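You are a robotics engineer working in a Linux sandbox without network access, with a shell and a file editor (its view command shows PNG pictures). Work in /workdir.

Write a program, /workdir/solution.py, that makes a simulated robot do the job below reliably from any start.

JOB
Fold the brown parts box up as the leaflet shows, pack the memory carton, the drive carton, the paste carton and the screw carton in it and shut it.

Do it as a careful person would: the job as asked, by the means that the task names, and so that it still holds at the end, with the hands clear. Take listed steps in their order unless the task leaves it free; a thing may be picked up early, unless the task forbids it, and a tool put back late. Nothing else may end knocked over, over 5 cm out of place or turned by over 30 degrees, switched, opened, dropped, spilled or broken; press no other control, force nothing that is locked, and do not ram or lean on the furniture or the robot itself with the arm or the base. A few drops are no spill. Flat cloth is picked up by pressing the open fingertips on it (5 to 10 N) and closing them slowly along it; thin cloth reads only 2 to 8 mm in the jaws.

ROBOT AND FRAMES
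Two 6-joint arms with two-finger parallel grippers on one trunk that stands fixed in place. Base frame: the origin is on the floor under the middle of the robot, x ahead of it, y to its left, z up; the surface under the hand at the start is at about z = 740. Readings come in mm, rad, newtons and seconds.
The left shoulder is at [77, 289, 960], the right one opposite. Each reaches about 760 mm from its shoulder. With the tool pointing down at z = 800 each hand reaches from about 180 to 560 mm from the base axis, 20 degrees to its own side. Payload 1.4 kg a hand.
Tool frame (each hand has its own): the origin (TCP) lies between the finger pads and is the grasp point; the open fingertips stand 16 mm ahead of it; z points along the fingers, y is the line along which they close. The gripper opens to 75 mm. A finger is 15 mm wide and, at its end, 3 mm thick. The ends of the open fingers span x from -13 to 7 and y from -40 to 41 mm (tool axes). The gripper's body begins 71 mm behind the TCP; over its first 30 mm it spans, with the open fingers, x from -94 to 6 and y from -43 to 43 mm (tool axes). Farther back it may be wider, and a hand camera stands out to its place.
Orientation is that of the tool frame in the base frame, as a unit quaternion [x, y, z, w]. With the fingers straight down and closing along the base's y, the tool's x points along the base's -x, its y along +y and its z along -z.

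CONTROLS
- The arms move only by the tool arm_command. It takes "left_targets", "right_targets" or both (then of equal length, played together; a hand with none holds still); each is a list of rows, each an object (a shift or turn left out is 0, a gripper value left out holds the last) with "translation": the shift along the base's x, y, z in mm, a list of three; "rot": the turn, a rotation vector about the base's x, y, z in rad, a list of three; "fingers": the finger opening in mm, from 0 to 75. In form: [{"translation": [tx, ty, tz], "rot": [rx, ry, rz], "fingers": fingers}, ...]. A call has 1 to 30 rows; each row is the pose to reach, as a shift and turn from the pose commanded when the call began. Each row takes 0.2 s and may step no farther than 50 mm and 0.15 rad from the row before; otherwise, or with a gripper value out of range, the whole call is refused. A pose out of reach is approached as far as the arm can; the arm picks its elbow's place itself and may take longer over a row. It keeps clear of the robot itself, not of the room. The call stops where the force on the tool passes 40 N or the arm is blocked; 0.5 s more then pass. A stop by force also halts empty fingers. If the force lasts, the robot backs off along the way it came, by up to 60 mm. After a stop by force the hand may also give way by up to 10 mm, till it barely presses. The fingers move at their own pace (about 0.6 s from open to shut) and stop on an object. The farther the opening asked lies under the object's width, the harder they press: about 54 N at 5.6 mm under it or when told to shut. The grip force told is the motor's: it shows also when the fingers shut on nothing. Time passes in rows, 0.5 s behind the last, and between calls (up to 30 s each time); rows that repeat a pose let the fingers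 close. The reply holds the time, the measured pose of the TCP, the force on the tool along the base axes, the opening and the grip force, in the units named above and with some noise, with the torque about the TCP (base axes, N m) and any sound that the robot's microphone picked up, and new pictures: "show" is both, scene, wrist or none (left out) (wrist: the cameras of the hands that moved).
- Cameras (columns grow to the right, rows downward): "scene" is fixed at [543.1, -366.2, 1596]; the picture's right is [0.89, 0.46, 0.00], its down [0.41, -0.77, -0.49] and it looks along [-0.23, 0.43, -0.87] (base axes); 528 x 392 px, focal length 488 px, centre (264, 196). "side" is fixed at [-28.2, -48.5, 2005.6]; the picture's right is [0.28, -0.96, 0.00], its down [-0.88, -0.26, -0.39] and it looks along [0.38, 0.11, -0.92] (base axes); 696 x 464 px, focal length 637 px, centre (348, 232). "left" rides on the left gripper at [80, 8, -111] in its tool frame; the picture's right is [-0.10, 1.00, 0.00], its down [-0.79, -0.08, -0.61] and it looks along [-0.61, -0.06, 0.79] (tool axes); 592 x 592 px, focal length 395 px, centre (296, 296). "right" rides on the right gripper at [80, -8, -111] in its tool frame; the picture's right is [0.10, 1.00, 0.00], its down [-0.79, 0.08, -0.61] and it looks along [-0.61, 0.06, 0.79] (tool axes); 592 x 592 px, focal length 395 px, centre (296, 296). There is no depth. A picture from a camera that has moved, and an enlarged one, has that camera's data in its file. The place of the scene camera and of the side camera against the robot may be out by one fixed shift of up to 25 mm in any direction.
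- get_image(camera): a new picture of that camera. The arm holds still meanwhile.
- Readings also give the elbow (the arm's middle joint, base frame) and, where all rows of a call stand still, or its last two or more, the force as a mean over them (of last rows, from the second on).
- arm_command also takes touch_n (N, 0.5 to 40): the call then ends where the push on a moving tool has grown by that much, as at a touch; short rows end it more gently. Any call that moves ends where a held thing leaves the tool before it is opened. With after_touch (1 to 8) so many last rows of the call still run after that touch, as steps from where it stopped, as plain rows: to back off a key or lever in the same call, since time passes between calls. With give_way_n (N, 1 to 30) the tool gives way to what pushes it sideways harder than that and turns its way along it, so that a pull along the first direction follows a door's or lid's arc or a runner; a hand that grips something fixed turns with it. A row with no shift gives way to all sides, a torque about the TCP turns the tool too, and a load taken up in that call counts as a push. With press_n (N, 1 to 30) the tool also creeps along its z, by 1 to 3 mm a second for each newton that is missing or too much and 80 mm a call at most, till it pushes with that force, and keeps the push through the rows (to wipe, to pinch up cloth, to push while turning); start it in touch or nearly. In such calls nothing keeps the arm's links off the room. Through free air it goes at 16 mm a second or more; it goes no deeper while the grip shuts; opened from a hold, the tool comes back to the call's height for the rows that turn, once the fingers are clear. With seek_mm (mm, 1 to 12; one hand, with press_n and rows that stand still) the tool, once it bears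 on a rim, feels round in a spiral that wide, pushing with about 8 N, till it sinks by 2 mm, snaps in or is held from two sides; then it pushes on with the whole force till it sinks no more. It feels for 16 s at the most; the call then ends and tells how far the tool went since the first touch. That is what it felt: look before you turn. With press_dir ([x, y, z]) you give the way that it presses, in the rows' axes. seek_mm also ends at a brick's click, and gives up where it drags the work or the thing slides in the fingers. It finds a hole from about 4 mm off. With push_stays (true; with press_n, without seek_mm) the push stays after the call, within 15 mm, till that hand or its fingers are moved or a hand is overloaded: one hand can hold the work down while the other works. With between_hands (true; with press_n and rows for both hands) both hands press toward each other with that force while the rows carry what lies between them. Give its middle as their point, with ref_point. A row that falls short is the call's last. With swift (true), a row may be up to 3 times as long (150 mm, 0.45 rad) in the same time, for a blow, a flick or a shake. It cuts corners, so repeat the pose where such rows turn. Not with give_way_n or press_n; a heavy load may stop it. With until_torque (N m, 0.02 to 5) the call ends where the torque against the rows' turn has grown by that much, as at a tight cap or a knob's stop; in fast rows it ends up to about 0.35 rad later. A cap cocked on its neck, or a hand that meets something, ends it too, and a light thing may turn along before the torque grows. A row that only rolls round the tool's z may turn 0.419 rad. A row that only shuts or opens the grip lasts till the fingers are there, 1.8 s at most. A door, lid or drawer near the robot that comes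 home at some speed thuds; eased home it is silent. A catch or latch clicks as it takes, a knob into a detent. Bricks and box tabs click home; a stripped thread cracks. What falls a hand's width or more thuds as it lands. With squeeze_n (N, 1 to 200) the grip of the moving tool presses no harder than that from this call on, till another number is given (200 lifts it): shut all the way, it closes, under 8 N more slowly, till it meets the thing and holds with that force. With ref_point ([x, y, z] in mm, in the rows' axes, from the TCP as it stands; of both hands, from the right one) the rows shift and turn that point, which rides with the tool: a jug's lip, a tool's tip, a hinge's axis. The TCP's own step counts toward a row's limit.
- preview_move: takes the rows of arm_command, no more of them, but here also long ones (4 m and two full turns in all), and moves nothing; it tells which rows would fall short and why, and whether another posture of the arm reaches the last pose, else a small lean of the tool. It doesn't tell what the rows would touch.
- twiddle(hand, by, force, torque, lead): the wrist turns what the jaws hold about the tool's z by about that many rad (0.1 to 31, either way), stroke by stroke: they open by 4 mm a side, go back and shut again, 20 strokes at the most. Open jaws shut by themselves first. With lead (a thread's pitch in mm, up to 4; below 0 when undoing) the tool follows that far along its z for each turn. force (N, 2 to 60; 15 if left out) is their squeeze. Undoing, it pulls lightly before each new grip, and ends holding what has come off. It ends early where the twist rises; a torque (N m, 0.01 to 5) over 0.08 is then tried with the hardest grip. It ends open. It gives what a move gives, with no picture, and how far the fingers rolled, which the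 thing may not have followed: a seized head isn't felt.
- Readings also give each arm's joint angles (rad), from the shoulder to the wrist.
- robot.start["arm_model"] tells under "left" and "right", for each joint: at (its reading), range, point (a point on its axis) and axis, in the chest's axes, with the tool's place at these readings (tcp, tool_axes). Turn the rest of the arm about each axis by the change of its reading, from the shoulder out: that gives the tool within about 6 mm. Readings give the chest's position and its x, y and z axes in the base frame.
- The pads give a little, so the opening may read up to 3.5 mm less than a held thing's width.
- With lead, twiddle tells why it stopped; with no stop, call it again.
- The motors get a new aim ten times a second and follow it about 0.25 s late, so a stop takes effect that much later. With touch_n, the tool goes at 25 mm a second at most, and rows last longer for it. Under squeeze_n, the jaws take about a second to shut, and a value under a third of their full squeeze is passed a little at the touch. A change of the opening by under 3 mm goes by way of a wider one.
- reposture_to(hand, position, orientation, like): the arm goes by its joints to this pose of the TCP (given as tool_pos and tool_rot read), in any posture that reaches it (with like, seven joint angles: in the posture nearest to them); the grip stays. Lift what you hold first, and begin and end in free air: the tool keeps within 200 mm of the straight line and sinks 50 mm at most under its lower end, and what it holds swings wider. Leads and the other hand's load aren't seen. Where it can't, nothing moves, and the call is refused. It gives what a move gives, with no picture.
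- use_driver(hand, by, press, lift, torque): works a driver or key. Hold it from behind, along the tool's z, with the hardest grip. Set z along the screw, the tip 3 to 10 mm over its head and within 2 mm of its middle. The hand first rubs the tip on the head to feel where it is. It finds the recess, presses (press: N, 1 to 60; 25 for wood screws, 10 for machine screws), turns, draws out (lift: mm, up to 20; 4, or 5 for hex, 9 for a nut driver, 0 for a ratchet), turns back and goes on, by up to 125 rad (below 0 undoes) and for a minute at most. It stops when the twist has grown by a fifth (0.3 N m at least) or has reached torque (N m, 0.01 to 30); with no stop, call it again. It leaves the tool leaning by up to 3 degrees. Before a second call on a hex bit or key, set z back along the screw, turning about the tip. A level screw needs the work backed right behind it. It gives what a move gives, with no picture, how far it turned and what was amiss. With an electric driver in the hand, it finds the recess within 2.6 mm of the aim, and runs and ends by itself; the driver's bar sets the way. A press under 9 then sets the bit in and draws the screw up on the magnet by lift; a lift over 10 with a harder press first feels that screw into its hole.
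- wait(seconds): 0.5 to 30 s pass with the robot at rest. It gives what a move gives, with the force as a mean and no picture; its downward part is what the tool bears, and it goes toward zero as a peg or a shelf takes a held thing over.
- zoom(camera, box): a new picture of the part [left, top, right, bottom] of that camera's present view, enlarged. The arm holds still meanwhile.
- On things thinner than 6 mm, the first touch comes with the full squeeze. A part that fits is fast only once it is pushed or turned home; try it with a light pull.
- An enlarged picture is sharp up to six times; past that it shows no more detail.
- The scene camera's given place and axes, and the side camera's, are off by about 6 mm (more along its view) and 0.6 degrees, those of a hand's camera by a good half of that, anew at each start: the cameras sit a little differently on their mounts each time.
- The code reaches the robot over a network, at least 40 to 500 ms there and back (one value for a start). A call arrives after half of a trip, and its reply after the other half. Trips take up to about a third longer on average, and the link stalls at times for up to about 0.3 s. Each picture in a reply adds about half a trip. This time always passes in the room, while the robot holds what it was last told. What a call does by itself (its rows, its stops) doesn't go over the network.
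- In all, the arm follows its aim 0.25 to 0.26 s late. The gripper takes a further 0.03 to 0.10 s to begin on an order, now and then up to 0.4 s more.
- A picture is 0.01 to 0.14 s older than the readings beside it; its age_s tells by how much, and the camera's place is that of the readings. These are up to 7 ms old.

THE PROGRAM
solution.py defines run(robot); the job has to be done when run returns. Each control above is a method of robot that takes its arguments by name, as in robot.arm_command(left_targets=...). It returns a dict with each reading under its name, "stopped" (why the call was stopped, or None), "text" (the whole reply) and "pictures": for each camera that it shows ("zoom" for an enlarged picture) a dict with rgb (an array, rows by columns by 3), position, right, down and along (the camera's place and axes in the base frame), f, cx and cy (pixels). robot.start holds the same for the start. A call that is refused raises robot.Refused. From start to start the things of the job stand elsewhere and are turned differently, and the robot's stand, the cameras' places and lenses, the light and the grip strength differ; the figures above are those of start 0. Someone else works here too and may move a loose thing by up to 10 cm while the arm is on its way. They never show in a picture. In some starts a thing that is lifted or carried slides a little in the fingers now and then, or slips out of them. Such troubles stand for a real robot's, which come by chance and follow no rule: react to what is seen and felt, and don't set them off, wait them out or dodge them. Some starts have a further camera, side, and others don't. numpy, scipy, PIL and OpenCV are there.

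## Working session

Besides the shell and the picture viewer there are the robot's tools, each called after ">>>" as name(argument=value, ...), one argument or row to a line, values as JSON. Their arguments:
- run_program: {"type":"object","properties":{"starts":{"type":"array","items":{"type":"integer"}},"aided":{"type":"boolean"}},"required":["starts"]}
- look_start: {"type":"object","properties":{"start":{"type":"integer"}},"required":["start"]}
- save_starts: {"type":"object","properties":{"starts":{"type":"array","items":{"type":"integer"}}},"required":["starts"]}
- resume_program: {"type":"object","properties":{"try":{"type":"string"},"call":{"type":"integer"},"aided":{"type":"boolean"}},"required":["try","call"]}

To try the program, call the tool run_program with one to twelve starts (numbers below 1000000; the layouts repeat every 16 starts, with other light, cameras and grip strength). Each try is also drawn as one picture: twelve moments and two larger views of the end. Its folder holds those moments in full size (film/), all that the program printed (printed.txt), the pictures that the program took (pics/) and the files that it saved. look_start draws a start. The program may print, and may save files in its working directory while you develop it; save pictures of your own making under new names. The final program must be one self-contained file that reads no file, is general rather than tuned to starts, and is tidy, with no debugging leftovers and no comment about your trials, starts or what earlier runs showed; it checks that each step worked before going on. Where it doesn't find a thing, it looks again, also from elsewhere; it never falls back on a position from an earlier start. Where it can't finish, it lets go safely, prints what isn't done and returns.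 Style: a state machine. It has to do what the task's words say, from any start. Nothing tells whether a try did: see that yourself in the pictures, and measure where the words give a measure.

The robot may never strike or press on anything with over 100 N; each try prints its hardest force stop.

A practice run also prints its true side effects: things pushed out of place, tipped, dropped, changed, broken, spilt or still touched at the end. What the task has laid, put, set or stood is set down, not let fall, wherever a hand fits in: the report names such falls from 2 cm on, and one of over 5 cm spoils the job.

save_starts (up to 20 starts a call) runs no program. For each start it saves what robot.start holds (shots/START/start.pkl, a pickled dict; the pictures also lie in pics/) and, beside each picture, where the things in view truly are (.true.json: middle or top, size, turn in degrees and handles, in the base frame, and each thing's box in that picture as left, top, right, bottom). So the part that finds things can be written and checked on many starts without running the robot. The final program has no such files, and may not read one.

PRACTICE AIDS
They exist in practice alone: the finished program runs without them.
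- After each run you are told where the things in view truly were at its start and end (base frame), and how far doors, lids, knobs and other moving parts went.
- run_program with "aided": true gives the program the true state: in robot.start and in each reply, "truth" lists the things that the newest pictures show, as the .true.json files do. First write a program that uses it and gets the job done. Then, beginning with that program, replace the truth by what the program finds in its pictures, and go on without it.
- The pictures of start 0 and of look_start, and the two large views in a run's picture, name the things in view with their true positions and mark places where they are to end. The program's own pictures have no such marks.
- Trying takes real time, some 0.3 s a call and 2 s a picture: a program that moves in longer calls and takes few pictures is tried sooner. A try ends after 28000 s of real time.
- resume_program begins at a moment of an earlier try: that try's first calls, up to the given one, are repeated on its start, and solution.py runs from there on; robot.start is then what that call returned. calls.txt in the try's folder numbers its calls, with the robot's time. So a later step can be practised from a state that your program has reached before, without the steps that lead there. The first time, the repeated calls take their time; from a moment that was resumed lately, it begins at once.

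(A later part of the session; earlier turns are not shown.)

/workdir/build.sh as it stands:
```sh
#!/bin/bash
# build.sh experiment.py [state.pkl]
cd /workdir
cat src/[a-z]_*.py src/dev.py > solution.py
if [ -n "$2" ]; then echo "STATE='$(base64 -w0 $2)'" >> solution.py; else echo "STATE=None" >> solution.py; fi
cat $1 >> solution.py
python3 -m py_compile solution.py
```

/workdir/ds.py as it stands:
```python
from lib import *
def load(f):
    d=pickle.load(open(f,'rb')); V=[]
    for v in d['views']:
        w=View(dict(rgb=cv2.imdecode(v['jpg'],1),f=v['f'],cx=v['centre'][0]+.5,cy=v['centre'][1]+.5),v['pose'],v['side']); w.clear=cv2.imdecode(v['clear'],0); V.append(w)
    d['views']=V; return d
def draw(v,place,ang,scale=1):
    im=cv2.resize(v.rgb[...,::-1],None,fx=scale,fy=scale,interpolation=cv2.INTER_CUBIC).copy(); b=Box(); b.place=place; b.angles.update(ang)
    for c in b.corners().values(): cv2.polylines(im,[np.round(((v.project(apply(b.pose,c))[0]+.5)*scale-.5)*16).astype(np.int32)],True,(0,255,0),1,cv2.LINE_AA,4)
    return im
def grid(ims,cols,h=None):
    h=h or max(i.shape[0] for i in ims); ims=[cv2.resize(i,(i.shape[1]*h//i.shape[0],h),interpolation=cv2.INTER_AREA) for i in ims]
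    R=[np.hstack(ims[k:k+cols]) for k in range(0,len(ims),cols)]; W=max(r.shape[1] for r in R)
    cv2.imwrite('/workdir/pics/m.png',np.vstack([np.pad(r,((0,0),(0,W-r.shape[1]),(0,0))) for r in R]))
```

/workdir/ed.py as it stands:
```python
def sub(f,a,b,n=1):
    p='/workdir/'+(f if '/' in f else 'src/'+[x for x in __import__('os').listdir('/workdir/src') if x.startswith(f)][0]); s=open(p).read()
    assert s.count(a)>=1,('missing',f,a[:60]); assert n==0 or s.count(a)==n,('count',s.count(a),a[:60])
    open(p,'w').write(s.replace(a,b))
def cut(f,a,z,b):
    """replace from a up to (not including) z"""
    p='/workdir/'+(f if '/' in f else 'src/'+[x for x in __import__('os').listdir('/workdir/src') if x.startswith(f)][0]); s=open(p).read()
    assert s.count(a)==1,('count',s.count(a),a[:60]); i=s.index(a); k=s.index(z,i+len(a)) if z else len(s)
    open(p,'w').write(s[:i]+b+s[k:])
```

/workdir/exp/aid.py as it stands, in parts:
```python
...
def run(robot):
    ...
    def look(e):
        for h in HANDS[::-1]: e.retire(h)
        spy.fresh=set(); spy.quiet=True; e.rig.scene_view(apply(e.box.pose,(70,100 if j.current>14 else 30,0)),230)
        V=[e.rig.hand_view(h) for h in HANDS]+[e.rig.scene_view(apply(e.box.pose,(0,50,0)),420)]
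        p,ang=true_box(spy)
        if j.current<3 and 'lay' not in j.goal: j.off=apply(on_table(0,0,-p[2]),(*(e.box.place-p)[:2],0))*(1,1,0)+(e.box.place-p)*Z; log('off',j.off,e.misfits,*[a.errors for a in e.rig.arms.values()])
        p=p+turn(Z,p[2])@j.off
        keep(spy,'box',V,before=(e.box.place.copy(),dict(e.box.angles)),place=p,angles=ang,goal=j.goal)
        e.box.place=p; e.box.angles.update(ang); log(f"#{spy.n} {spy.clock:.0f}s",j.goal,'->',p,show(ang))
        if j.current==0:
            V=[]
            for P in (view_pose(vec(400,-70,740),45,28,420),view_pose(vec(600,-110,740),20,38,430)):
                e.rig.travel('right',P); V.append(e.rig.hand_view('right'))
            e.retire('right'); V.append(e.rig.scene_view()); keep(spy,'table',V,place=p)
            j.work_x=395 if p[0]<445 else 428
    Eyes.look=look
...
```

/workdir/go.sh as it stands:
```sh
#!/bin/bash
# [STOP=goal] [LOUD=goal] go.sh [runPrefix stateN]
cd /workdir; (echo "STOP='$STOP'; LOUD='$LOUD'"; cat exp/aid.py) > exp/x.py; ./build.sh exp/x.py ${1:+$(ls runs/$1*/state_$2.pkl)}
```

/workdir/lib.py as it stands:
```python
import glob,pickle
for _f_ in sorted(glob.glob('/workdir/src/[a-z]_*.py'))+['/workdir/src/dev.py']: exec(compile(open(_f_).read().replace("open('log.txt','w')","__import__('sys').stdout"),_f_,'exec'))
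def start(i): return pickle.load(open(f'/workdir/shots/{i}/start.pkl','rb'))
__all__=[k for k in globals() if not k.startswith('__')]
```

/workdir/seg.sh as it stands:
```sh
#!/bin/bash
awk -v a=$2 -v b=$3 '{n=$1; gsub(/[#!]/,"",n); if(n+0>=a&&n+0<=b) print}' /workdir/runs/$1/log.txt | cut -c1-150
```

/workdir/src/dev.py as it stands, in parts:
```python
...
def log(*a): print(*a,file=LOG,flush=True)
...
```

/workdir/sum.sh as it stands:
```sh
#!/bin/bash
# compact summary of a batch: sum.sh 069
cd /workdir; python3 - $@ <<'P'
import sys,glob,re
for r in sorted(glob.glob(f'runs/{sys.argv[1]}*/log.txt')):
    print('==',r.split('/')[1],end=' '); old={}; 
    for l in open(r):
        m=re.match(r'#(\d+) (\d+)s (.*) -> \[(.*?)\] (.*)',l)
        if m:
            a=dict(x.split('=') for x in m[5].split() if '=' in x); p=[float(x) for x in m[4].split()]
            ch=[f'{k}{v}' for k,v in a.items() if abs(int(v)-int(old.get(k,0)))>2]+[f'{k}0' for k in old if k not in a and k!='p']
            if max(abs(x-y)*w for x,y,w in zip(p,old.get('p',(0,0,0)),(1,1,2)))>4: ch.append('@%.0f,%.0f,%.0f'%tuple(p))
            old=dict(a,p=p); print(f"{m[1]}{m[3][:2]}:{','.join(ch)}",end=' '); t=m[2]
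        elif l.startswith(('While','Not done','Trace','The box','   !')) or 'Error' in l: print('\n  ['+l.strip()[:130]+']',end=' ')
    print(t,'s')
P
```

View /workdir/pics/m.png

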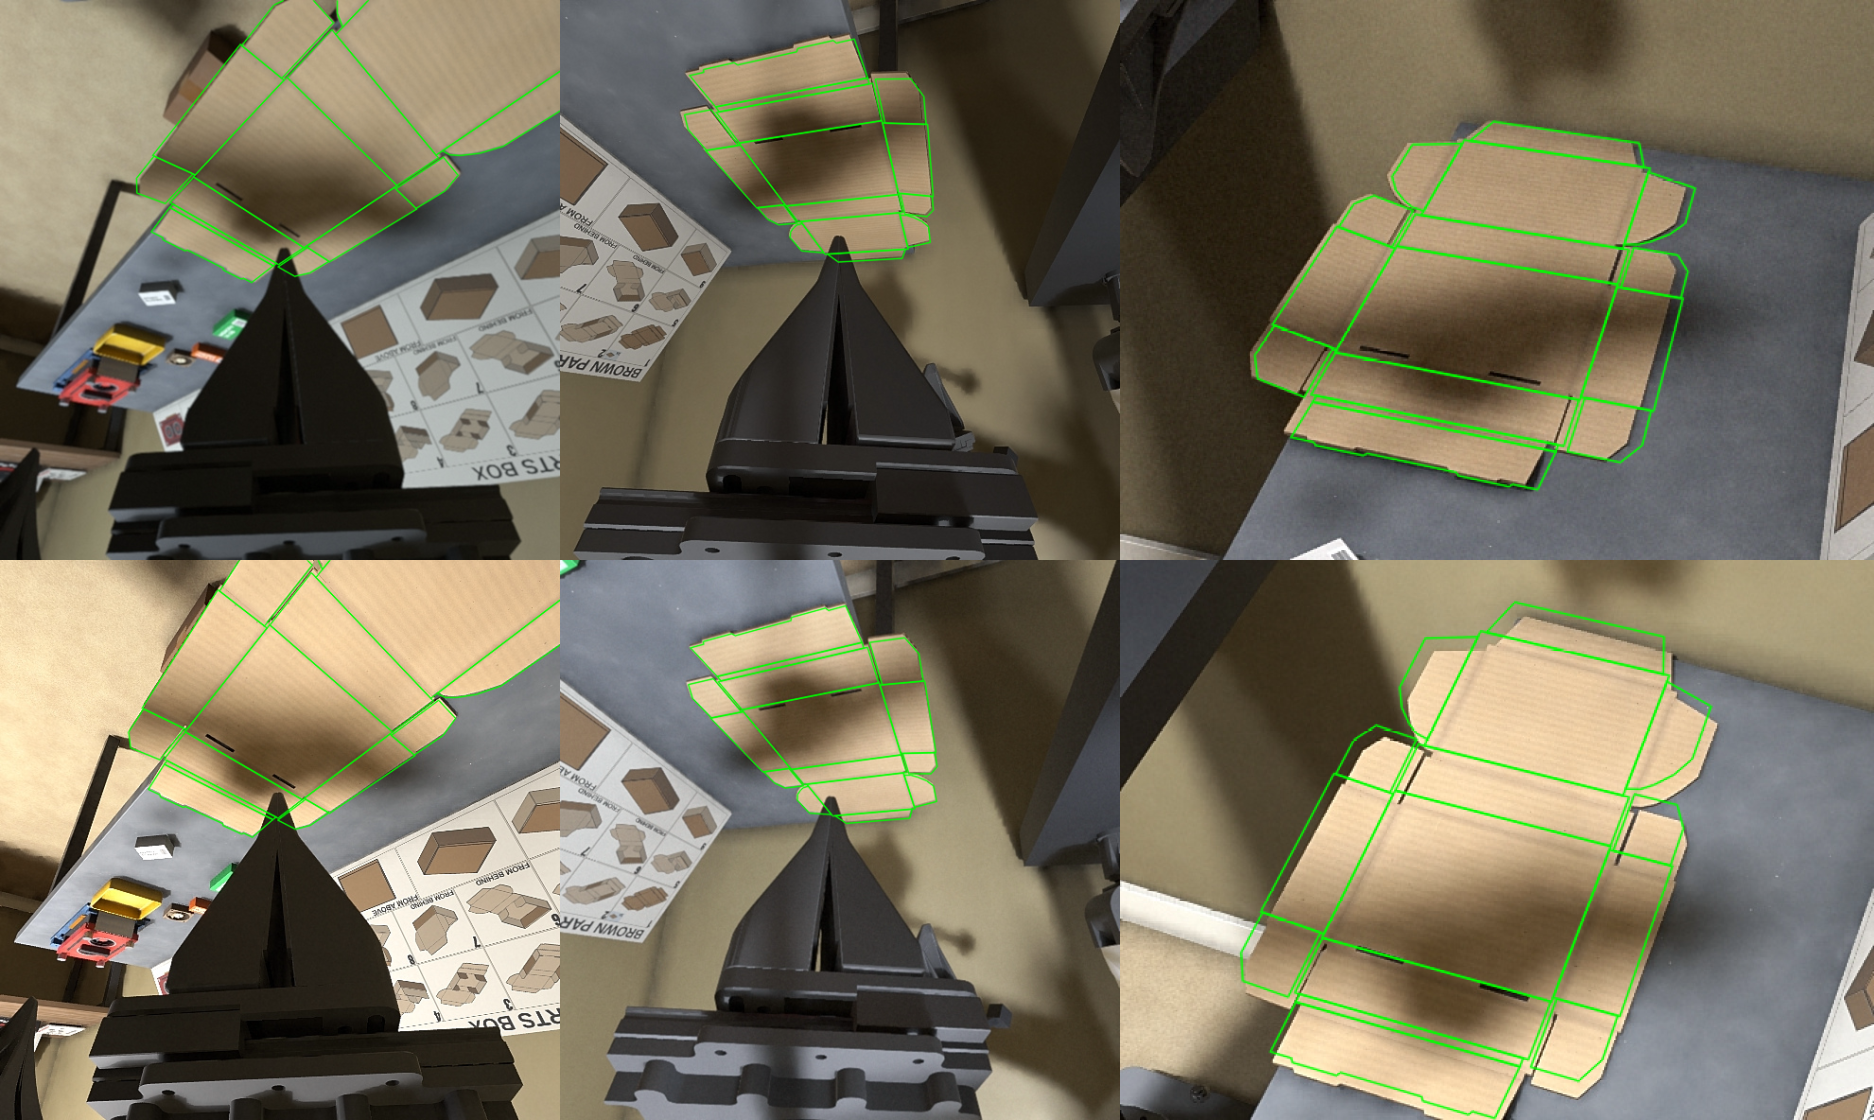

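```bash
cd /workdir && ls runs/*/d_*_table.pkl && OMP_NUM_THREADS=1 python3 - <<'E'
from ds import *
ims=[]
for f in sorted(glob.glob('runs/070*/d_*_table.pkl'))[:3]:
    d=load(f)
    for v in d['views']: ims.append(v.rgb[...,::-1].copy())
grid(ims,3,500)
E
```

```text
runs/068_start0/d_0029_table.pkl
runs/068_start3/d_0028_table.pkl
runs/069_start0/d_0030_table.pkl
runs/069_start14/d_0030_table.pkl
runs/069_start19/d_0029_table.pkl
runs/069_start2/d_0031_table.pkl
runs/069_start3/d_0029_table.pkl
runs/069_start4/d_0030_table.pkl
runs/070_start0/d_0032_table.pkl
runs/070_start14/d_0032_table.pkl
runs/070_start19/d_0031_table.pkl
runs/070_start2/d_0033_table.pkl
runs/070_start3/d_0031_table.pkl
runs/070_start4/d_0032_table.pkl
```

View /workdir/pics/m.png

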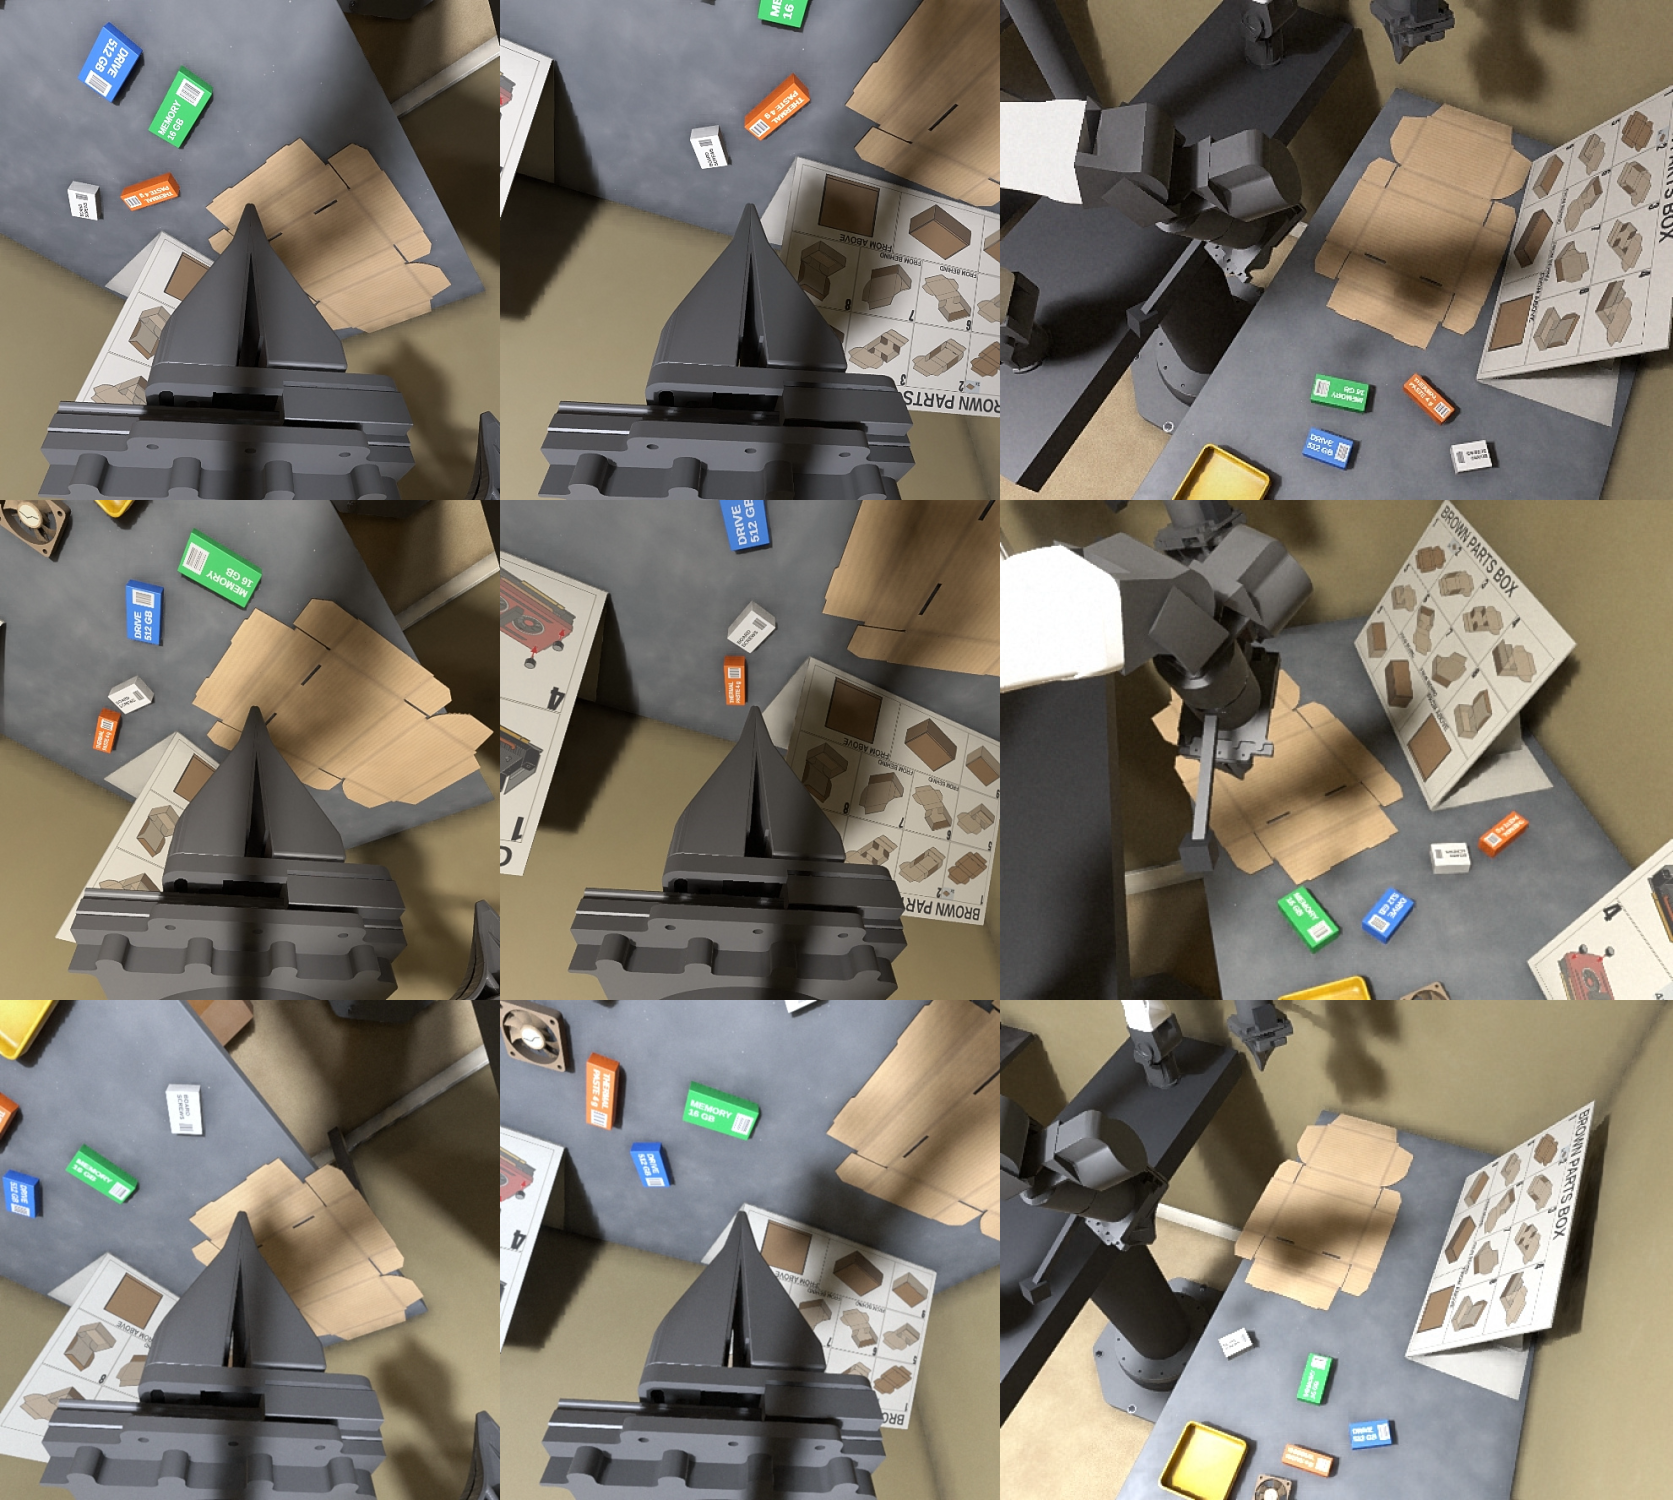

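```bash
cd /workdir && python3 - <<'E'
from ed import *
sub('exp/aid.py',"j.work_x=395 if p[0]<445 else 428","j.work_x=395 if p[0]<445 else 428; log('work_x',j.work_x)")
E
LOUD=the ./go.sh
```

```text
(no output)
```

>>> run_program(
  starts=[2,3,14,18,19,30],
  aided=true,
)

```text
start 2: the program ran to its end; ended at 1021 s after 672 calls; force stops 0; side effects: none; picture: runs/071_start2/film.png
truly, at the start (base frame, mm): brown parts box middle [378.0, 143.0, 741.0], turned 19.0 degrees; memory carton middle [578.0, -169.0, 749.0], turned 20.0 degrees; brown parts box inside top [377.0, 144.0, 743.0], turned 19.0 degrees; drive carton middle [388.0, -111.0, 749.0], turned 96.0 degrees; paste carton middle [465.0, -85.0, 750.0], turned -100.0 degrees; screw carton middle [533.0, -63.0, 750.0], turned 158.0 degrees; brown parts box left side middle [273.0, 106.0, 741.0], turned to -0.0 degrees (shut 90.0, open 0.0); brown parts box left front ear middle [305.0, 14.0, 741.0], turned to -0.0 degrees (shut 90.0, open 0.0); yellow tray middle [355.0, -280.0, 752.0], turned -90.0 degrees; brown parts box front wall middle [409.0, 52.0, 741.0], turned to -0.0 degrees (shut 90.0, open 0.0); brown parts box wall top middle [419.0, 26.0, 741.0], turned to -0.0 degrees (shut 90.0, open 0.0); brown parts box inner wall middle [428.0, 0.0, 741.0], turned to -0.0 degrees (shut 90.0, open 0.0); brown parts box left back ear middle [241.0, 197.0, 741.0], turned to 0.0 degrees (shut 90.0, open 0.0); cracked fan middle [465.0, -285.0, 747.0], turned -82.0 degrees; brown parts box back wall middle [346.0, 234.0, 741.0], turned to -0.0 degrees (shut 90.0, open 0.0); thumb screw middle [417.0, -390.0, 789.0], turned -90.0 degrees
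truly, at the end (base frame, mm): brown parts box middle [396.0, 42.0, 741.0], turned 0.0 degrees; memory carton middle [578.0, -169.0, 749.0], turned 20.0 degrees; brown parts box inside top [396.0, 44.0, 743.0], turned 0.0 degrees; drive carton middle [388.0, -111.0, 749.0], turned 96.0 degrees; paste carton middle [465.0, -85.0, 750.0], turned -100.0 degrees; screw carton middle [533.0, -63.0, 750.0], turned 158.0 degrees; brown parts box wall top middle [396.0, -26.0, 791.0], turned to 83.0 degrees (shut 90.0, open 0.0); brown parts box left front ear middle [338.0, -26.0, 766.0], turned to 89.6 degrees (shut 90.0, open 0.0); brown parts box lid flap middle [396.0, -18.0, 772.0], turned to 87.6 degrees (shut 90.0, open 0.0); brown parts box front wall middle [396.0, -30.0, 766.0], turned to 89.4 degrees (shut 90.0, open 0.0); brown parts box inner wall middle [396.0, -23.0, 767.0], turned to 96.1 degrees (shut 90.0, open 0.0); brown parts box left back ear middle [337.0, 111.0, 766.0], turned to 89.5 degrees (shut 90.0, open 0.0); brown parts box left lid wing middle [316.0, 47.0, 773.0], turned to 93.6 degrees (shut 90.0, open 0.0); brown parts box lid middle [396.0, 49.0, 791.0], turned to 92.0 degrees (shut 90.0, open 0.0); brown parts box back wall middle [397.0, 115.0, 766.0], turned to 87.4 degrees (shut 90.0, open 0.0); brown parts box left side middle [310.0, 43.0, 766.0], turned to 89.2 degrees (shut 90.0, open 0.0)
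truly, parts that move: brown parts box left side turns from 90 (shut) to 0 (open) degrees: -0 at the start, -0 to 147.3 on the way, 89.2 at the end; brown parts box left front ear turns from 90 (shut) to 0 (open) degrees: -0 at the start, -30.2 to 151.8 on the way, 89.6 at the end; brown parts box front wall turns from 90 (shut) to 0 (open) degrees: -0 at the start, -0.3 to 90.5 on the way, 89.4 at the end; brown parts box wall top turns from 90 (shut) to 0 (open) degrees: -0 at the start, -0.1 to 98.2 on the way, 83 at the end; brown parts box inner wall turns from 90 (shut) to 0 (open) degrees: -0 at the start, -0 to 104.9 on the way, 96.1 at the end; brown parts box left back ear turns from 90 (shut) to 0 (open) degrees: 0 at the start, -27.4 to 157.9 on the way, 89.5 at the end; brown parts box back wall turns from 90 (shut) to 0 (open) degrees: -0 at the start, -0.4 to 90.5 on the way, 87.4 at the end; brown parts box right side turns from 90 (shut) to 0 (open) degrees: -0 at the start, -0 to 146.9 on the way, 89.2 at the end

start 3: the program ran to its end; ended at 936 s after 581 calls; force stops 0; side effects: none; picture: runs/071_start3/film.png
truly, at the start (base frame, mm): brown parts box middle [459.0, 149.0, 741.0], turned -1.0 degrees; memory carton middle [562.0, -151.0, 749.0], turned 95.0 degrees; brown parts box inside top [459.0, 151.0, 743.0], turned -1.0 degrees; drive carton middle [674.0, -203.0, 749.0], turned 27.0 degrees; paste carton middle [597.0, -272.0, 750.0], turned 3.0 degrees; screw carton middle [416.0, -141.0, 750.0], turned 48.0 degrees; yellow tray middle [455.0, -330.0, 752.0], turned -90.0 degrees; brown parts box left side middle [347.0, 151.0, 741.0], turned to -0.0 degrees (shut 90.0, open 0.0); brown parts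 box left front ear middle [346.0, 53.0, 741.0], turned to -0.0 degrees (shut 90.0, open 0.0); thumb screw middle [433.0, -440.0, 789.0], turned -90.0 degrees; brown parts box left back ear middle [349.0, 247.0, 741.0], turned to 0.0 degrees (shut 90.0, open 0.0); brown parts box front wall middle [457.0, 53.0, 741.0], turned to -0.0 degrees (shut 90.0, open 0.0); thumb screw middle [517.0, -440.0, 789.0], turned -90.0 degrees; brown parts box inner wall middle [457.0, -2.0, 741.0], turned to 0.0 degrees (shut 90.0, open 0.0); brown parts box wall top middle [457.0, 25.0, 741.0], turned to -0.0 degrees (shut 90.0, open 0.0); cracked fan middle [565.0, -335.0, 747.0], turned -82.0 degrees
truly, at the end (base frame, mm): brown parts box middle [431.0, 40.0, 741.0], turned -2.0 degrees; memory carton middle [562.0, -151.0, 749.0], turned 95.0 degrees; brown parts box inside top [431.0, 42.0, 743.0], turned -2.0 degrees; drive carton middle [674.0, -203.0, 749.0], turned 27.0 degrees; paste carton middle [597.0, -272.0, 750.0], turned 3.0 degrees; screw carton middle [416.0, -141.0, 750.0], turned 48.0 degrees; brown parts box left lid wing middle [359.0, 210.0, 815.0], turned to 96.8 degrees (shut 90.0, open 0.0); brown parts box lid flap middle [441.0, 275.0, 849.0], turned to 49.3 degrees (shut 90.0, open 0.0); brown parts box lid middle [439.0, 212.0, 798.0], turned to -0.8 degrees (shut 90.0, open 0.0); brown parts box wall top middle [428.0, -29.0, 791.0], turned to 82.8 degrees (shut 90.0, open 0.0); brown parts box left front ear middle [370.0, -26.0, 767.0], turned to 89.6 degrees (shut 90.0, open 0.0); brown parts box front wall middle [428.0, -32.0, 766.0], turned to 89.5 degrees (shut 90.0, open 0.0); brown parts box inner wall middle [428.0, -25.0, 767.0], turned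 to 96.3 degrees (shut 90.0, open 0.0); brown parts box left back ear middle [375.0, 111.0, 767.0], turned to 90.2 degrees (shut 90.0, open 0.0); brown parts box right lid wing middle [519.0, 203.0, 815.0], turned to 95.0 degrees (shut 90.0, open 0.0); brown parts box left side middle [344.0, 44.0, 766.0], turned to 88.8 degrees (shut 90.0, open 0.0)
truly, parts that move: brown parts box left side turns from 90 (shut) to 0 (open) degrees: -0 at the start, -0 to 146.9 on the way, 88.8 at the end; brown parts box left front ear turns from 90 (shut) to 0 (open) degrees: -0 at the start, -28.6 to 151.5 on the way, 89.6 at the end; brown parts box left back ear turns from 90 (shut) to 0 (open) degrees: 0 at the start, -25.8 to 156.8 on the way, 90.2 at the end; brown parts box front wall turns from 90 (shut) to 0 (open) degrees: -0 at the start, -0.2 to 90.5 on the way, 89.5 at the end; brown parts box inner wall turns from 90 (shut) to 0 (open) degrees: 0 at the start, 0 to 107.8 on the way, 96.3 at the end; brown parts box wall top turns from 90 (shut) to 0 (open) degrees: -0 at the start, -0 to 97.1 on the way, 82.8 at the end; brown parts box back wall turns from 90 (shut) to 0 (open) degrees: -0 at the start, -0.9 to 29.5 on the way, 29.5 at the end; brown parts box left lid wing turns from 90 (shut) to 0 (open) degrees: 0 at the start, -0.1 to 164.1 on the way, 96.8 at the end

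start 14: the program ran to its end; ended at 215 s after 190 calls; force stops 0; side effects: none; picture: runs/071_start14/film.png
truly, at the start (base frame, mm): brown parts box middle [393.0, 107.0, 741.0], turned 16.0 degrees; memory carton middle [365.0, -139.0, 749.0], turned -69.0 degrees; brown parts box inside top [392.0, 108.0, 743.0], turned 16.0 degrees; drive carton middle [461.0, -161.0, 749.0], turned -144.0 degrees; paste carton middle [653.0, -88.0, 750.0], turned -156.0 degrees; screw carton middle [567.0, -104.0, 750.0], turned 167.0 degrees; yellow tray middle [355.0, -280.0, 752.0], turned -90.0 degrees; brown parts box left side middle [286.0, 75.0, 741.0], turned to 0.0 degrees (shut 90.0, open 0.0); brown parts box left back ear middle [259.0, 167.0, 741.0], turned to 0.0 degrees (shut 90.0, open 0.0); brown parts box back wall middle [365.0, 199.0, 741.0], turned to -0.0 degrees (shut 90.0, open 0.0); cracked fan middle [465.0, -285.0, 747.0], turned -82.0 degrees; thumb screw middle [333.0, -390.0, 789.0], turned -90.0 degrees; brown parts box inner wall middle [436.0, -39.0, 741.0], turned to -0.0 degrees (shut 90.0, open 0.0); brown parts box left front ear middle [314.0, -18.0, 741.0], turned to -0.0 degrees (shut 90.0, open 0.0); thumb screw middle [417.0, -390.0, 789.0], turned -90.0 degrees; brown parts box front wall middle [420.0, 14.0, 741.0], turned to -0.0 degrees (shut 90.0, open 0.0)
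truly, at the end (base frame, mm): brown parts box middle [399.0, 147.0, 742.0], turned 16.0 degrees; memory carton middle [365.0, -139.0, 749.0], turned -69.0 degrees; brown parts box inside top [398.0, 148.0, 743.0], turned 16.0 degrees; drive carton middle [461.0, -161.0, 749.0], turned -144.0 degrees; paste carton middle [653.0, -88.0, 750.0], turned -156.0 degrees; screw carton middle [567.0, -104.0, 750.0], turned 167.0 degrees; brown parts box back wall middle [372.0, 239.0, 742.0], turned to 0.0 degrees (shut 90.0, open 0.0); brown parts box lid middle [347.0, 326.0, 742.0], turned to -0.1 degrees (shut 90.0, open 0.0); brown parts box left back ear middle [266.0, 208.0, 742.0], turned to 0.2 degrees (shut 90.0, open 0.0); brown parts box left lid wing middle [249.0, 302.0, 742.0], turned to 0.0 degrees (shut 90.0, open 0.0); brown parts box left front ear middle [319.0, 22.0, 742.0], turned to -0.0 degrees (shut 90.0, open 0.0); brown parts box lid flap middle [323.0, 410.0, 742.0], turned to 0.0 degrees (shut 90.0, open 0.0); brown parts box left side middle [292.0, 116.0, 742.0], turned to 0.2 degrees (shut 90.0, open 0.0); brown parts box right lid wing middle [443.0, 357.0, 742.0], turned to 0.0 degrees (shut 90.0, open 0.0); brown parts box right back ear middle [479.0, 269.0, 742.0], turned to 0.2 degrees (shut 90.0, open 0.0); yellow tray middle [355.0, -280.0, 752.0], turned -90.0 degrees
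truly, parts that move: brown parts box left side turns from 90 (shut) to 0 (open) degrees: 0 at the start, 0 to 0.2 on the way, 0.2 at the end; brown parts box left back ear turns from 90 (shut) to 0 (open) degrees: 0 at the start, 0 to 0.2 on the way, 0.2 at the end; brown parts box back wall turns from 90 (shut) to 0 (open) degrees: -0 at the start, -0 to 0.1 on the way, 0 at the end; brown parts box inner wall turns from 90 (shut) to 0 (open) degrees: -0 at the start, -0 to 0.3 on the way, 0.2 at the end; brown parts box left front ear turns from 90 (shut) to 0 (open) degrees: -0 at the start, -0 to -0 on the way, -0 at the end; brown parts box front wall turns from 90 (shut) to 0 (open) degrees: -0 at the start, -0.1 to 0.2 on the way, 0 at the end; brown parts box left lid wing turns from 90 (shut) to 0 (open) degrees: 0 at the start, 0 to 0 on the way, 0 at the end; brown parts box lid turns from 90 (shut) to 0 (open) degrees: -0 at the start, -0.1 to -0 on the way, -0.1 at the end

start 18: the program ran to its end; ended at 240 s after 191 calls; force stops 0; side effects: none; picture: runs/071_start18/film.png
truly, at the start (base frame, mm): brown parts box middle [378.0, 143.0, 741.0], turned 19.0 degrees; memory carton middle [578.0, -169.0, 749.0], turned 20.0 degrees; brown parts box inside top [377.0, 144.0, 743.0], turned 19.0 degrees; drive carton middle [388.0, -111.0, 749.0], turned 96.0 degrees; paste carton middle [465.0, -85.0, 750.0], turned -100.0 degrees; screw carton middle [533.0, -63.0, 750.0], turned 158.0 degrees; brown parts box left side middle [273.0, 106.0, 741.0], turned to -0.0 degrees (shut 90.0, open 0.0); brown parts box left front ear middle [305.0, 14.0, 741.0], turned to -0.0 degrees (shut 90.0, open 0.0); brown parts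 box front wall middle [409.0, 52.0, 741.0], turned to -0.0 degrees (shut 90.0, open 0.0); brown parts box wall top middle [419.0, 26.0, 741.0], turned to -0.0 degrees (shut 90.0, open 0.0); brown parts box left back ear middle [241.0, 197.0, 741.0], turned to 0.0 degrees (shut 90.0, open 0.0); brown parts box inner wall middle [428.0, 0.0, 741.0], turned to -0.0 degrees (shut 90.0, open 0.0); brown parts box back wall middle [346.0, 234.0, 741.0], turned to -0.0 degrees (shut 90.0, open 0.0); yellow tray middle [355.0, -280.0, 752.0], turned -90.0 degrees; brown parts box right side middle [483.0, 180.0, 741.0], turned to -0.0 degrees (shut 90.0, open 0.0); brown parts box right front ear middle [515.0, 87.0, 741.0], turned to -0.0 degrees (shut 90.0, open 0.0)
truly, at the end (base frame, mm): brown parts box middle [381.0, 142.0, 742.0], turned 7.0 degrees; memory carton middle [578.0, -169.0, 749.0], turned 20.0 degrees; brown parts box inside top [381.0, 144.0, 743.0], turned 7.0 degrees; drive carton middle [388.0, -111.0, 749.0], turned 96.0 degrees; paste carton middle [465.0, -85.0, 750.0], turned -100.0 degrees; screw carton middle [533.0, -63.0, 750.0], turned 158.0 degrees; brown parts box left back ear middle [260.0, 225.0, 742.0], turned to 0.5 degrees (shut 90.0, open 0.0); brown parts box back wall middle [370.0, 238.0, 742.0], turned to 0.1 degrees (shut 90.0, open 0.0); brown parts box left lid wing middle [259.0, 320.0, 742.0], turned to 0.0 degrees (shut 90.0, open 0.0); brown parts box lid middle [360.0, 328.0, 742.0], turned to -0.1 degrees (shut 90.0, open 0.0); brown parts box left side middle [270.0, 130.0, 742.0], turned to 0.7 degrees (shut 90.0, open 0.0); brown parts box lid flap middle [350.0, 414.0, 742.0], turned to 0.0 degrees (shut 90.0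, open 0.0); brown parts box inner wall middle [398.0, -8.0, 742.0], turned to 0.1 degrees (shut 90.0, open 0.0); yellow tray middle [355.0, -280.0, 752.0], turned -90.0 degrees; brown parts box right back ear middle [480.0, 250.0, 742.0], turned to 0.3 degrees (shut 90.0, open 0.0); brown parts box right lid wing middle [459.0, 343.0, 742.0], turned to 0.0 degrees (shut 90.0, open 0.0)
truly, parts that move: brown parts box left side turns from 90 (shut) to 0 (open) degrees: -0 at the start, -0 to 0.7 on the way, 0.7 at the end; brown parts box left front ear turns from 90 (shut) to 0 (open) degrees: -0 at the start, -0 to -0 on the way, 0 at the end; brown parts box front wall turns from 90 (shut) to 0 (open) degrees: -0 at the start, -0 to 0.3 on the way, -0 at the end; brown parts box wall top turns from 90 (shut) to 0 (open) degrees: -0 at the start, -0.2 to -0 on the way, -0.1 at the end; brown parts box left back ear turns from 90 (shut) to 0 (open) degrees: 0 at the start, 0 to 0.6 on the way, 0.5 at the end; brown parts box inner wall turns from 90 (shut) to 0 (open) degrees: -0 at the start, -0 to 0.2 on the way, 0.1 at the end; brown parts box back wall turns from 90 (shut) to 0 (open) degrees: -0 at the start, -0 to 0.2 on the way, 0.1 at the end; brown parts box right side turns from 90 (shut) to 0 (open) degrees: -0 at the start, -0 to 0.2 on the way, 0.2 at the end

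start 19: the program ran to its end; ended at 1108 s after 604 calls; force stops 0; side effects: none; picture: runs/071_start19/film.png
truly, at the start (base frame, mm): brown parts box middle [459.0, 149.0, 741.0], turned -1.0 degrees; memory carton middle [562.0, -151.0, 749.0], turned 95.0 degrees; brown parts box inside top [459.0, 151.0, 743.0], turned -1.0 degrees; drive carton middle [674.0, -203.0, 749.0], turned 27.0 degrees; paste carton middle [597.0, -272.0, 750.0], turned 3.0 degrees; screw carton middle [416.0, -141.0, 750.0], turned 48.0 degrees; brown parts box left front ear middle [346.0, 53.0, 741.0], turned to -0.0 degrees (shut 90.0, open 0.0); brown parts box left side middle [347.0, 151.0, 741.0], turned to -0.0 degrees (shut 90.0, open 0.0); brown parts box front wall middle [457.0, 53.0, 741.0], turned to -0.0 degrees (shut 90.0, open 0.0); brown parts box wall top middle [457.0, 25.0, 741.0], turned to -0.0 degrees (shut 90.0, open 0.0); brown parts box inner wall middle [457.0, -2.0, 741.0], turned to 0.0 degrees (shut 90.0, open 0.0); brown parts box left back ear middle [349.0, 247.0, 741.0], turned to 0.0 degrees (shut 90.0, open 0.0); yellow tray middle [455.0, -330.0, 752.0], turned -90.0 degrees; brown parts box back wall middle [460.0, 246.0, 741.0], turned to -0.0 degrees (shut 90.0, open 0.0); brown parts box right front ear middle [568.0, 50.0, 741.0], turned to -0.0 degrees (shut 90.0, open 0.0); brown parts box right side middle [570.0, 148.0, 741.0], turned to -0.0 degrees (shut 90.0, open 0.0)
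truly, at the end (base frame, mm): brown parts box middle [431.0, 43.0, 741.0], turned -2.0 degrees; memory carton middle [562.0, -151.0, 749.0], turned 95.0 degrees; brown parts box inside top [431.0, 45.0, 743.0], turned -2.0 degrees; drive carton middle [674.0, -203.0, 749.0], turned 27.0 degrees; paste carton middle [597.0, -272.0, 750.0], turned 3.0 degrees; screw carton middle [416.0, -141.0, 750.0], turned 48.0 degrees; brown parts box left lid wing middle [358.0, 211.0, 818.0], turned to 95.9 degrees (shut 90.0, open 0.0); brown parts box lid flap middle [441.0, 276.0, 853.0], turned to 46.5 degrees (shut 90.0, open 0.0); brown parts box lid middle [438.0, 214.0, 800.0], turned to -0.3 degrees (shut 90.0, open 0.0); brown parts box wall top middle [428.0, -25.0, 791.0], turned to 80.7 degrees (shut 90.0, open 0.0); brown parts box left front ear middle [370.0, -23.0, 767.0], turned to 89.6 degrees (shut 90.0, open 0.0); brown parts box front wall middle [428.0, -29.0, 766.0], turned to 89.5 degrees (shut 90.0, open 0.0); brown parts box inner wall middle [428.0, -22.0, 767.0], turned to 98.4 degrees (shut 90.0, open 0.0); brown parts box left back ear middle [374.0, 113.0, 767.0], turned to 91.6 degrees (shut 90.0, open 0.0); brown parts box right lid wing middle [517.0, 204.0, 818.0], turned to 99.0 degrees (shut 90.0, open 0.0); brown parts box left side middle [344.0, 47.0, 766.0], turned to 88.8 degrees (shut 90.0, open 0.0)
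truly, parts that move: brown parts box left front ear turns from 90 (shut) to 0 (open) degrees: -0 at the start, -28.6 to 150.7 on the way, 89.6 at the end; brown parts box left side turns from 90 (shut) to 0 (open) degrees: -0 at the start, -0 to 146.9 on the way, 88.8 at the end; brown parts box front wall turns from 90 (shut) to 0 (open) degrees: -0 at the start, -0.5 to 90.4 on the way, 89.5 at the end; brown parts box wall top turns from 90 (shut) to 0 (open) degrees: -0 at the start, -0.7 to 98 on the way, 80.7 at the end; brown parts box inner wall turns from 90 (shut) to 0 (open) degrees: 0 at the start, 0 to 110.2 on the way, 98.4 at the end; brown parts box left back ear turns from 90 (shut) to 0 (open) degrees: 0 at the start, -26.2 to 158.4 on the way, 91.6 at the end; brown parts box back wall turns from 90 (shut) to 0 (open) degrees: -0 at the start, -0.9 to 30.7 on the way, 30.7 at the end; brown parts box right front ear turns from 90 (shut) to 0 (open) degrees: -0 at the start, -33.8 to 161.1 on the way, 89.6 at the end

start 30: the program ran to its end; ended at 269 s after 191 calls; force stops 0; side effects: none; picture: runs/071_start30/film.png
truly, at the start (base frame, mm): brown parts box middle [393.0, 107.0, 741.0], turned 16.0 degrees; memory carton middle [365.0, -139.0, 749.0], turned -69.0 degrees; brown parts box inside top [392.0, 108.0, 743.0], turned 16.0 degrees; drive carton middle [461.0, -161.0, 749.0], turned -144.0 degrees; paste carton middle [653.0, -88.0, 750.0], turned -156.0 degrees; screw carton middle [567.0, -104.0, 750.0], turned 167.0 degrees; brown parts box left side middle [286.0, 75.0, 741.0], turned to 0.0 degrees (shut 90.0, open 0.0); brown parts box left back ear middle [259.0, 167.0, 741.0], turned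 to 0.0 degrees (shut 90.0, open 0.0); brown parts box left front ear middle [314.0, -18.0, 741.0], turned to -0.0 degrees (shut 90.0, open 0.0); yellow tray middle [355.0, -280.0, 752.0], turned -90.0 degrees; brown parts box back wall middle [365.0, 199.0, 741.0], turned to -0.0 degrees (shut 90.0, open 0.0); brown parts box front wall middle [420.0, 14.0, 741.0], turned to -0.0 degrees (shut 90.0, open 0.0); brown parts box inner wall middle [436.0, -39.0, 741.0], turned to -0.0 degrees (shut 90.0, open 0.0); brown parts box wall top middle [428.0, -12.0, 741.0], turned to -0.0 degrees (shut 90.0, open 0.0); brown parts box left lid wing middle [242.0, 261.0, 741.0], turned to 0.0 degrees (shut 90.0, open 0.0); cracked fan middle [465.0, -285.0, 747.0], turned -82.0 degrees
truly, at the end (base frame, mm): brown parts box middle [399.0, 150.0, 742.0], turned 15.0 degrees; memory carton middle [365.0, -139.0, 749.0], turned -69.0 degrees; brown parts box inside top [398.0, 152.0, 743.0], turned 15.0 degrees; drive carton middle [461.0, -161.0, 749.0], turned -144.0 degrees; paste carton middle [653.0, -88.0, 750.0], turned -156.0 degrees; screw carton middle [567.0, -104.0, 750.0], turned 167.0 degrees; brown parts box back wall middle [373.0, 243.0, 742.0], turned to 0.0 degrees (shut 90.0, open 0.0); brown parts box left back ear middle [266.0, 213.0, 742.0], turned to 0.1 degrees (shut 90.0, open 0.0); brown parts box lid middle [349.0, 331.0, 742.0], turned to -0.0 degrees (shut 90.0, open 0.0); brown parts box left lid wing middle [251.0, 307.0, 742.0], turned to 0.0 degrees (shut 90.0, open 0.0); brown parts box left front ear middle [318.0, 27.0, 742.0], turned to 0.0 degrees (shut 90.0, open 0.0); brown parts box left side middle [292.0, 120.0, 742.0], turned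 to 0.1 degrees (shut 90.0, open 0.0); brown parts box lid flap middle [326.0, 414.0, 742.0], turned to 0.0 degrees (shut 90.0, open 0.0); brown parts box right lid wing middle [445.0, 360.0, 742.0], turned to 0.0 degrees (shut 90.0, open 0.0); brown parts box right back ear middle [480.0, 272.0, 742.0], turned to 0.2 degrees (shut 90.0, open 0.0); yellow tray middle [355.0, -280.0, 752.0], turned -90.0 degrees
truly, parts that move: brown parts box left side turns from 90 (shut) to 0 (open) degrees: 0 at the start, 0 to 0.1 on the way, 0.1 at the end; brown parts box left back ear turns from 90 (shut) to 0 (open) degrees: 0 at the start, 0 to 0.1 on the way, 0.1 at the end; brown parts box left front ear turns from 90 (shut) to 0 (open) degrees: -0 at the start, -0 to -0 on the way, 0 at the end; brown parts box back wall turns from 90 (shut) to 0 (open) degrees: -0 at the start, -0 to 0.1 on the way, 0 at the end; brown parts box front wall turns from 90 (shut) to 0 (open) degrees: -0 at the start, -0.1 to 0.1 on the way, 0 at the end; brown parts box inner wall turns from 90 (shut) to 0 (open) degrees: -0 at the start, -0 to 0.3 on the way, 0.2 at the end; brown parts box wall top turns from 90 (shut) to 0 (open) degrees: -0 at the start, -0.3 to -0 on the way, -0.2 at the end; brown parts box left lid wing turns from 90 (shut) to 0 (open) degrees: 0 at the start, 0 to 0 on the way, 0 at the end
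```

```bash
cd /workdir && ./sum.sh 071
```

```text
== 071_start14 32fi:@391,101,17 52la:@398,142,18 75la: 98la: 121la: 144la: 167la: 190la: 
  [Not done: lay the blank straight, measure the hands against the blank, loosen the inner wall, loosen the left side, loosen the rig] 215 s
== 071_start18 33fi:@381,142,20 62la:@373,140,15 85la:@367,139,10 99la:@390,144,10 122la:@386,143,8 145la: 168la: 191la: 
  [Not done: lay the blank straight, measure the hands against the blank, loosen the inner wall, loosen the left side, loosen the rig] 239 s
== 071_start19 31fi:@458,151,-0 51la:@433,151,-1 85me: 99lo:IW8 114lo:LS11 129lo: 144lo: 158lo:RS12 180ra:LS87,RS19,LF-13,LB-12 202ra:RS87,RF-15,RB-15 219fo:LS79,LB92 236fo:RS78,RB92 253fo:LF88 270fo:RF161 298ra:LS87,RS88,RF94,FW29,IW11 
  [!#322 heard: click, click] 331ro:RF90,FW90,WT80,IW99 343br:@432,64,-1 355br:@429,58,-1 372lo:LW12 388lo: 404lo: 418lo: 434lo:RW8 448lo:FL12,RW16 470cr:LW96 492cr:RW99 514cr:FL58 532ra: 550ra:FL48 568ra: 586ra: 604ra: 
  [Not done: raise the back wall, shut the lid] 1107 s
== 071_start2 33fi:@382,144,19 62la:@374,142,14 85la: 108la:@364,139,8 122la:@399,148,9 145la:@394,147,6 168la: 191la: 226me:@389,150,3 240lo:IW7 255lo:LS11 270lo: 285lo:RS4,@382,151,3 302lo:RS12 324ra:LS87,RS19,LF-14,LB-13 346ra:RS86,RF-13,RB-13 363fo:LS79,LB91 380fo:RS76,RB90 397fo:LF88 414fo:RF160 442ra:LS87,RS87,RF93,FW29 
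  [!#449 stopped in row 10 (right hand): the held thing left the tool; the commanded pose is now the measured one] 
  [!#458 stopped in row 3 (right hand): the held thing left the tool; the commanded pose is now the measured one] 
  [!#468 heard: click, click] 479ro:RF90,FW90,WT80,IW99 491br:@397,51,-0 507lo:LW12 522lo: 535lo:RW6 549lo:FL12,RW9 571cr:LW94 593cr:RW98 615cr:FL59 633ra:BW28 649ra:BW46,LID17 672sh:BW87,LID92,FL88 
  [The box is folded, packed and shut.] 1021 s
== 071_start3 31fi:@458,150,-0 51la:@432,151,-1 85me: 100lo:IW8 117lo:LS13 132lo: 147lo:RS8 169ra:LS87,RS19,LF-13,LB-12 191ra:RS86,RF-12,RB-12 208fo:LS79,LB91 225fo:RS77,RB91 242fo:LF87 259fo:RF157 287ra:LS87,RS87,RF91,FW29 
  [!#294 stopped in row 9 (right hand): the held thing left the tool; the commanded pose is now the measured one] 
  [!#303 stopped in row 3 (right hand): the held thing left the tool; the commanded pose is now the measured one] 
  [!#313 heard: click, click] 324ro:LF90,FW90,WT80,IW99 336br:@426,53,-0 351lo:LW14 367lo: 382lo: 396lo: 411lo:RW14 425lo:FL14,RW21 447cr:LW97 469cr:RW95 491cr:FL57 509ra: 527ra:FL49 545ra: 563ra: 581ra: 
  [Not done: raise the back wall, shut the lid] 936 s
== 071_start30 33fi:@388,99,17 53la:@395,143,17 76la: 99la: 122la: 145la: 168la: 191la: 
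  [Not done: lay the blank straight, measure the hands against the blank, loosen the inner wall, loosen the left side, loosen the rig] 267 s
```

```bash
cd /workdir && grep -n "^#\(509\|527\|545\|491\)" runs/071_start3/log.txt | cut -c1-220; ./seg.sh 071_start3 492 527 | grep -v " T "; ls runs/071_start3/p5[0-2]*.jpg runs/071_start3/p49*.jpg
```

```text
339:#491 786s crease the lid flap -> [425.   53.    2.1] LS=89 RS=89 LF=90 RF=90 LB=90 RB=91 FW=90 WT=80 IW=99 FL=57 LW=97 RW=95
353:#509 816s raise the back wall -> [425.   50.1   0.9] LS=89 RS=89 LF=90 RF=90 LB=90 RB=91 FW=90 WT=80 IW=99 FL=57 LW=97 RW=95
367:#527 845s raise the back wall -> [427.   48.1   0.3] LS=89 RS=89 LF=90 RF=90 LB=90 RB=91 FW=90 WT=82 IW=98 FL=49 LW=97 RW=95
381:#545 875s raise the back wall -> [428.1  46.1  -0.2] LS=89 RS=89 LF=90 RF=90 LB=90 RB=91 FW=90 WT=83 IW=96 FL=49 LW=97 RW=95
 #492 789s r tip(-20.6,-13.8,77.2) lag(1,-2,1) F(-3,-2,2) g0.0/39 dz0.0
 #493 790s r tip(-20.0,-12.5,11.7) lag(2,-0,3) F(-1,-0,3) g0.0/39 dz0.0
 #494 792s r tip(-17.4,-19.4,-3.8) lag(0,19,21) F(2,3,18) g0.0/38 dz0.0
 #495 794s l tip(-79.2,208.2,16.9) lag(0,2,1) F(0,-0,2) g28.0/0 dz-3.2
 #496 797s l tip(-78.5,207.7,15.5) lag(1,1,-0) F(3,0,-0) g2.7/12 dz-0.3
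 #497 800s l tip(-78.5,106.0,128.0) lag(-0,4,-2) F(-5,5,-7) g2.7/13 dz-0.1
 #500 806s l tip(-77.5,167.0,90.1) lag(2,-4,0) F(2,-1,2) g2.9/12 dz-0.3
 #502 808s l tip(-74.7,174.5,133.2) lag(1,-1,-2) F(1,-1,-3) g27.7/0 dz-2.8
 #503 811s l tip(-106.0,204.5,237.2) lag(0,0,-0) F(-2,0,-2) g0.0/38 dz0.0
 #504 812s r tip(-22.6,-13.3,13.7) lag(-0,-1,-4) F(1,1,-2) g0.0/38 dz0.0
 #505 816s r tip(-110.8,-158.3,241.8) lag(2,1,-1) F(3,2,1) g0.0/39 dz0.0
#509 816s raise the back wall -> [425.   50.1   0.9] LS=89 RS=89 LF=90 RF=90 LB=90 RB=91 FW=90 WT=80 IW=99 FL=57 LW=97 RW=95
 #510 819s r tip(-21.2,-14.1,76.2) lag(1,-2,1) F(-5,-2,0) g0.0/38 dz0.0
 #511 820s r tip(-22.2,-14.5,10.2) lag(-0,-2,1) F(-6,-4,2) g0.0/38 dz0.0
 #512 822s r tip(-17.5,-19.1,-3.8) lag(1,20,21) F(3,5,20) g0.0/39 dz0.0
 #513 824s l tip(-79.3,208.9,14.7) lag(0,2,-1) F(-1,-0,2) g28.0/0 dz-3.2
 #514 827s l tip(-80.4,208.4,12.9) lag(-1,2,-3) F(-0,-1,1) g2.4/24 dz-0.3
 #515 830s l tip(-77.9,104.0,128.7) lag(1,2,-1) F(-4,4,-7) g2.9/10 dz-0.1
 #518 836s l tip(-77.5,169.8,89.7) lag(2,-1,-0) F(3,-2,1) g2.9/10 dz-0.3
 #520 838s l tip(-76.1,175.1,133.6) lag(-1,-0,-1) F(2,-2,-2) g27.7/0 dz-2.8
 #521 840s l tip(-108.8,205.8,237.2) lag(1,1,-0) F(3,-1,1) g0.0/39 dz0.0
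 #522 842s r tip(-21.8,-12.9,14.7) lag(0,-1,-3) F(2,1,-2) g0.0/38 dz0.0
 #523 845s r tip(-110.9,-156.2,242.7) lag(-1,2,0) F(3,3,2) g0.0/38 dz0.0
#527 845s raise the back wall -> [427.   48.1   0.3] LS=89 RS=89 LF=90 RF=90 LB=90 RB=91 FW=90 WT=82 IW=98 FL=49 LW=97 RW=95
runs/071_start3/p498.jpg
runs/071_start3/p501.jpg
runs/071_start3/p516.jpg
runs/071_start3/p519.jpg
```

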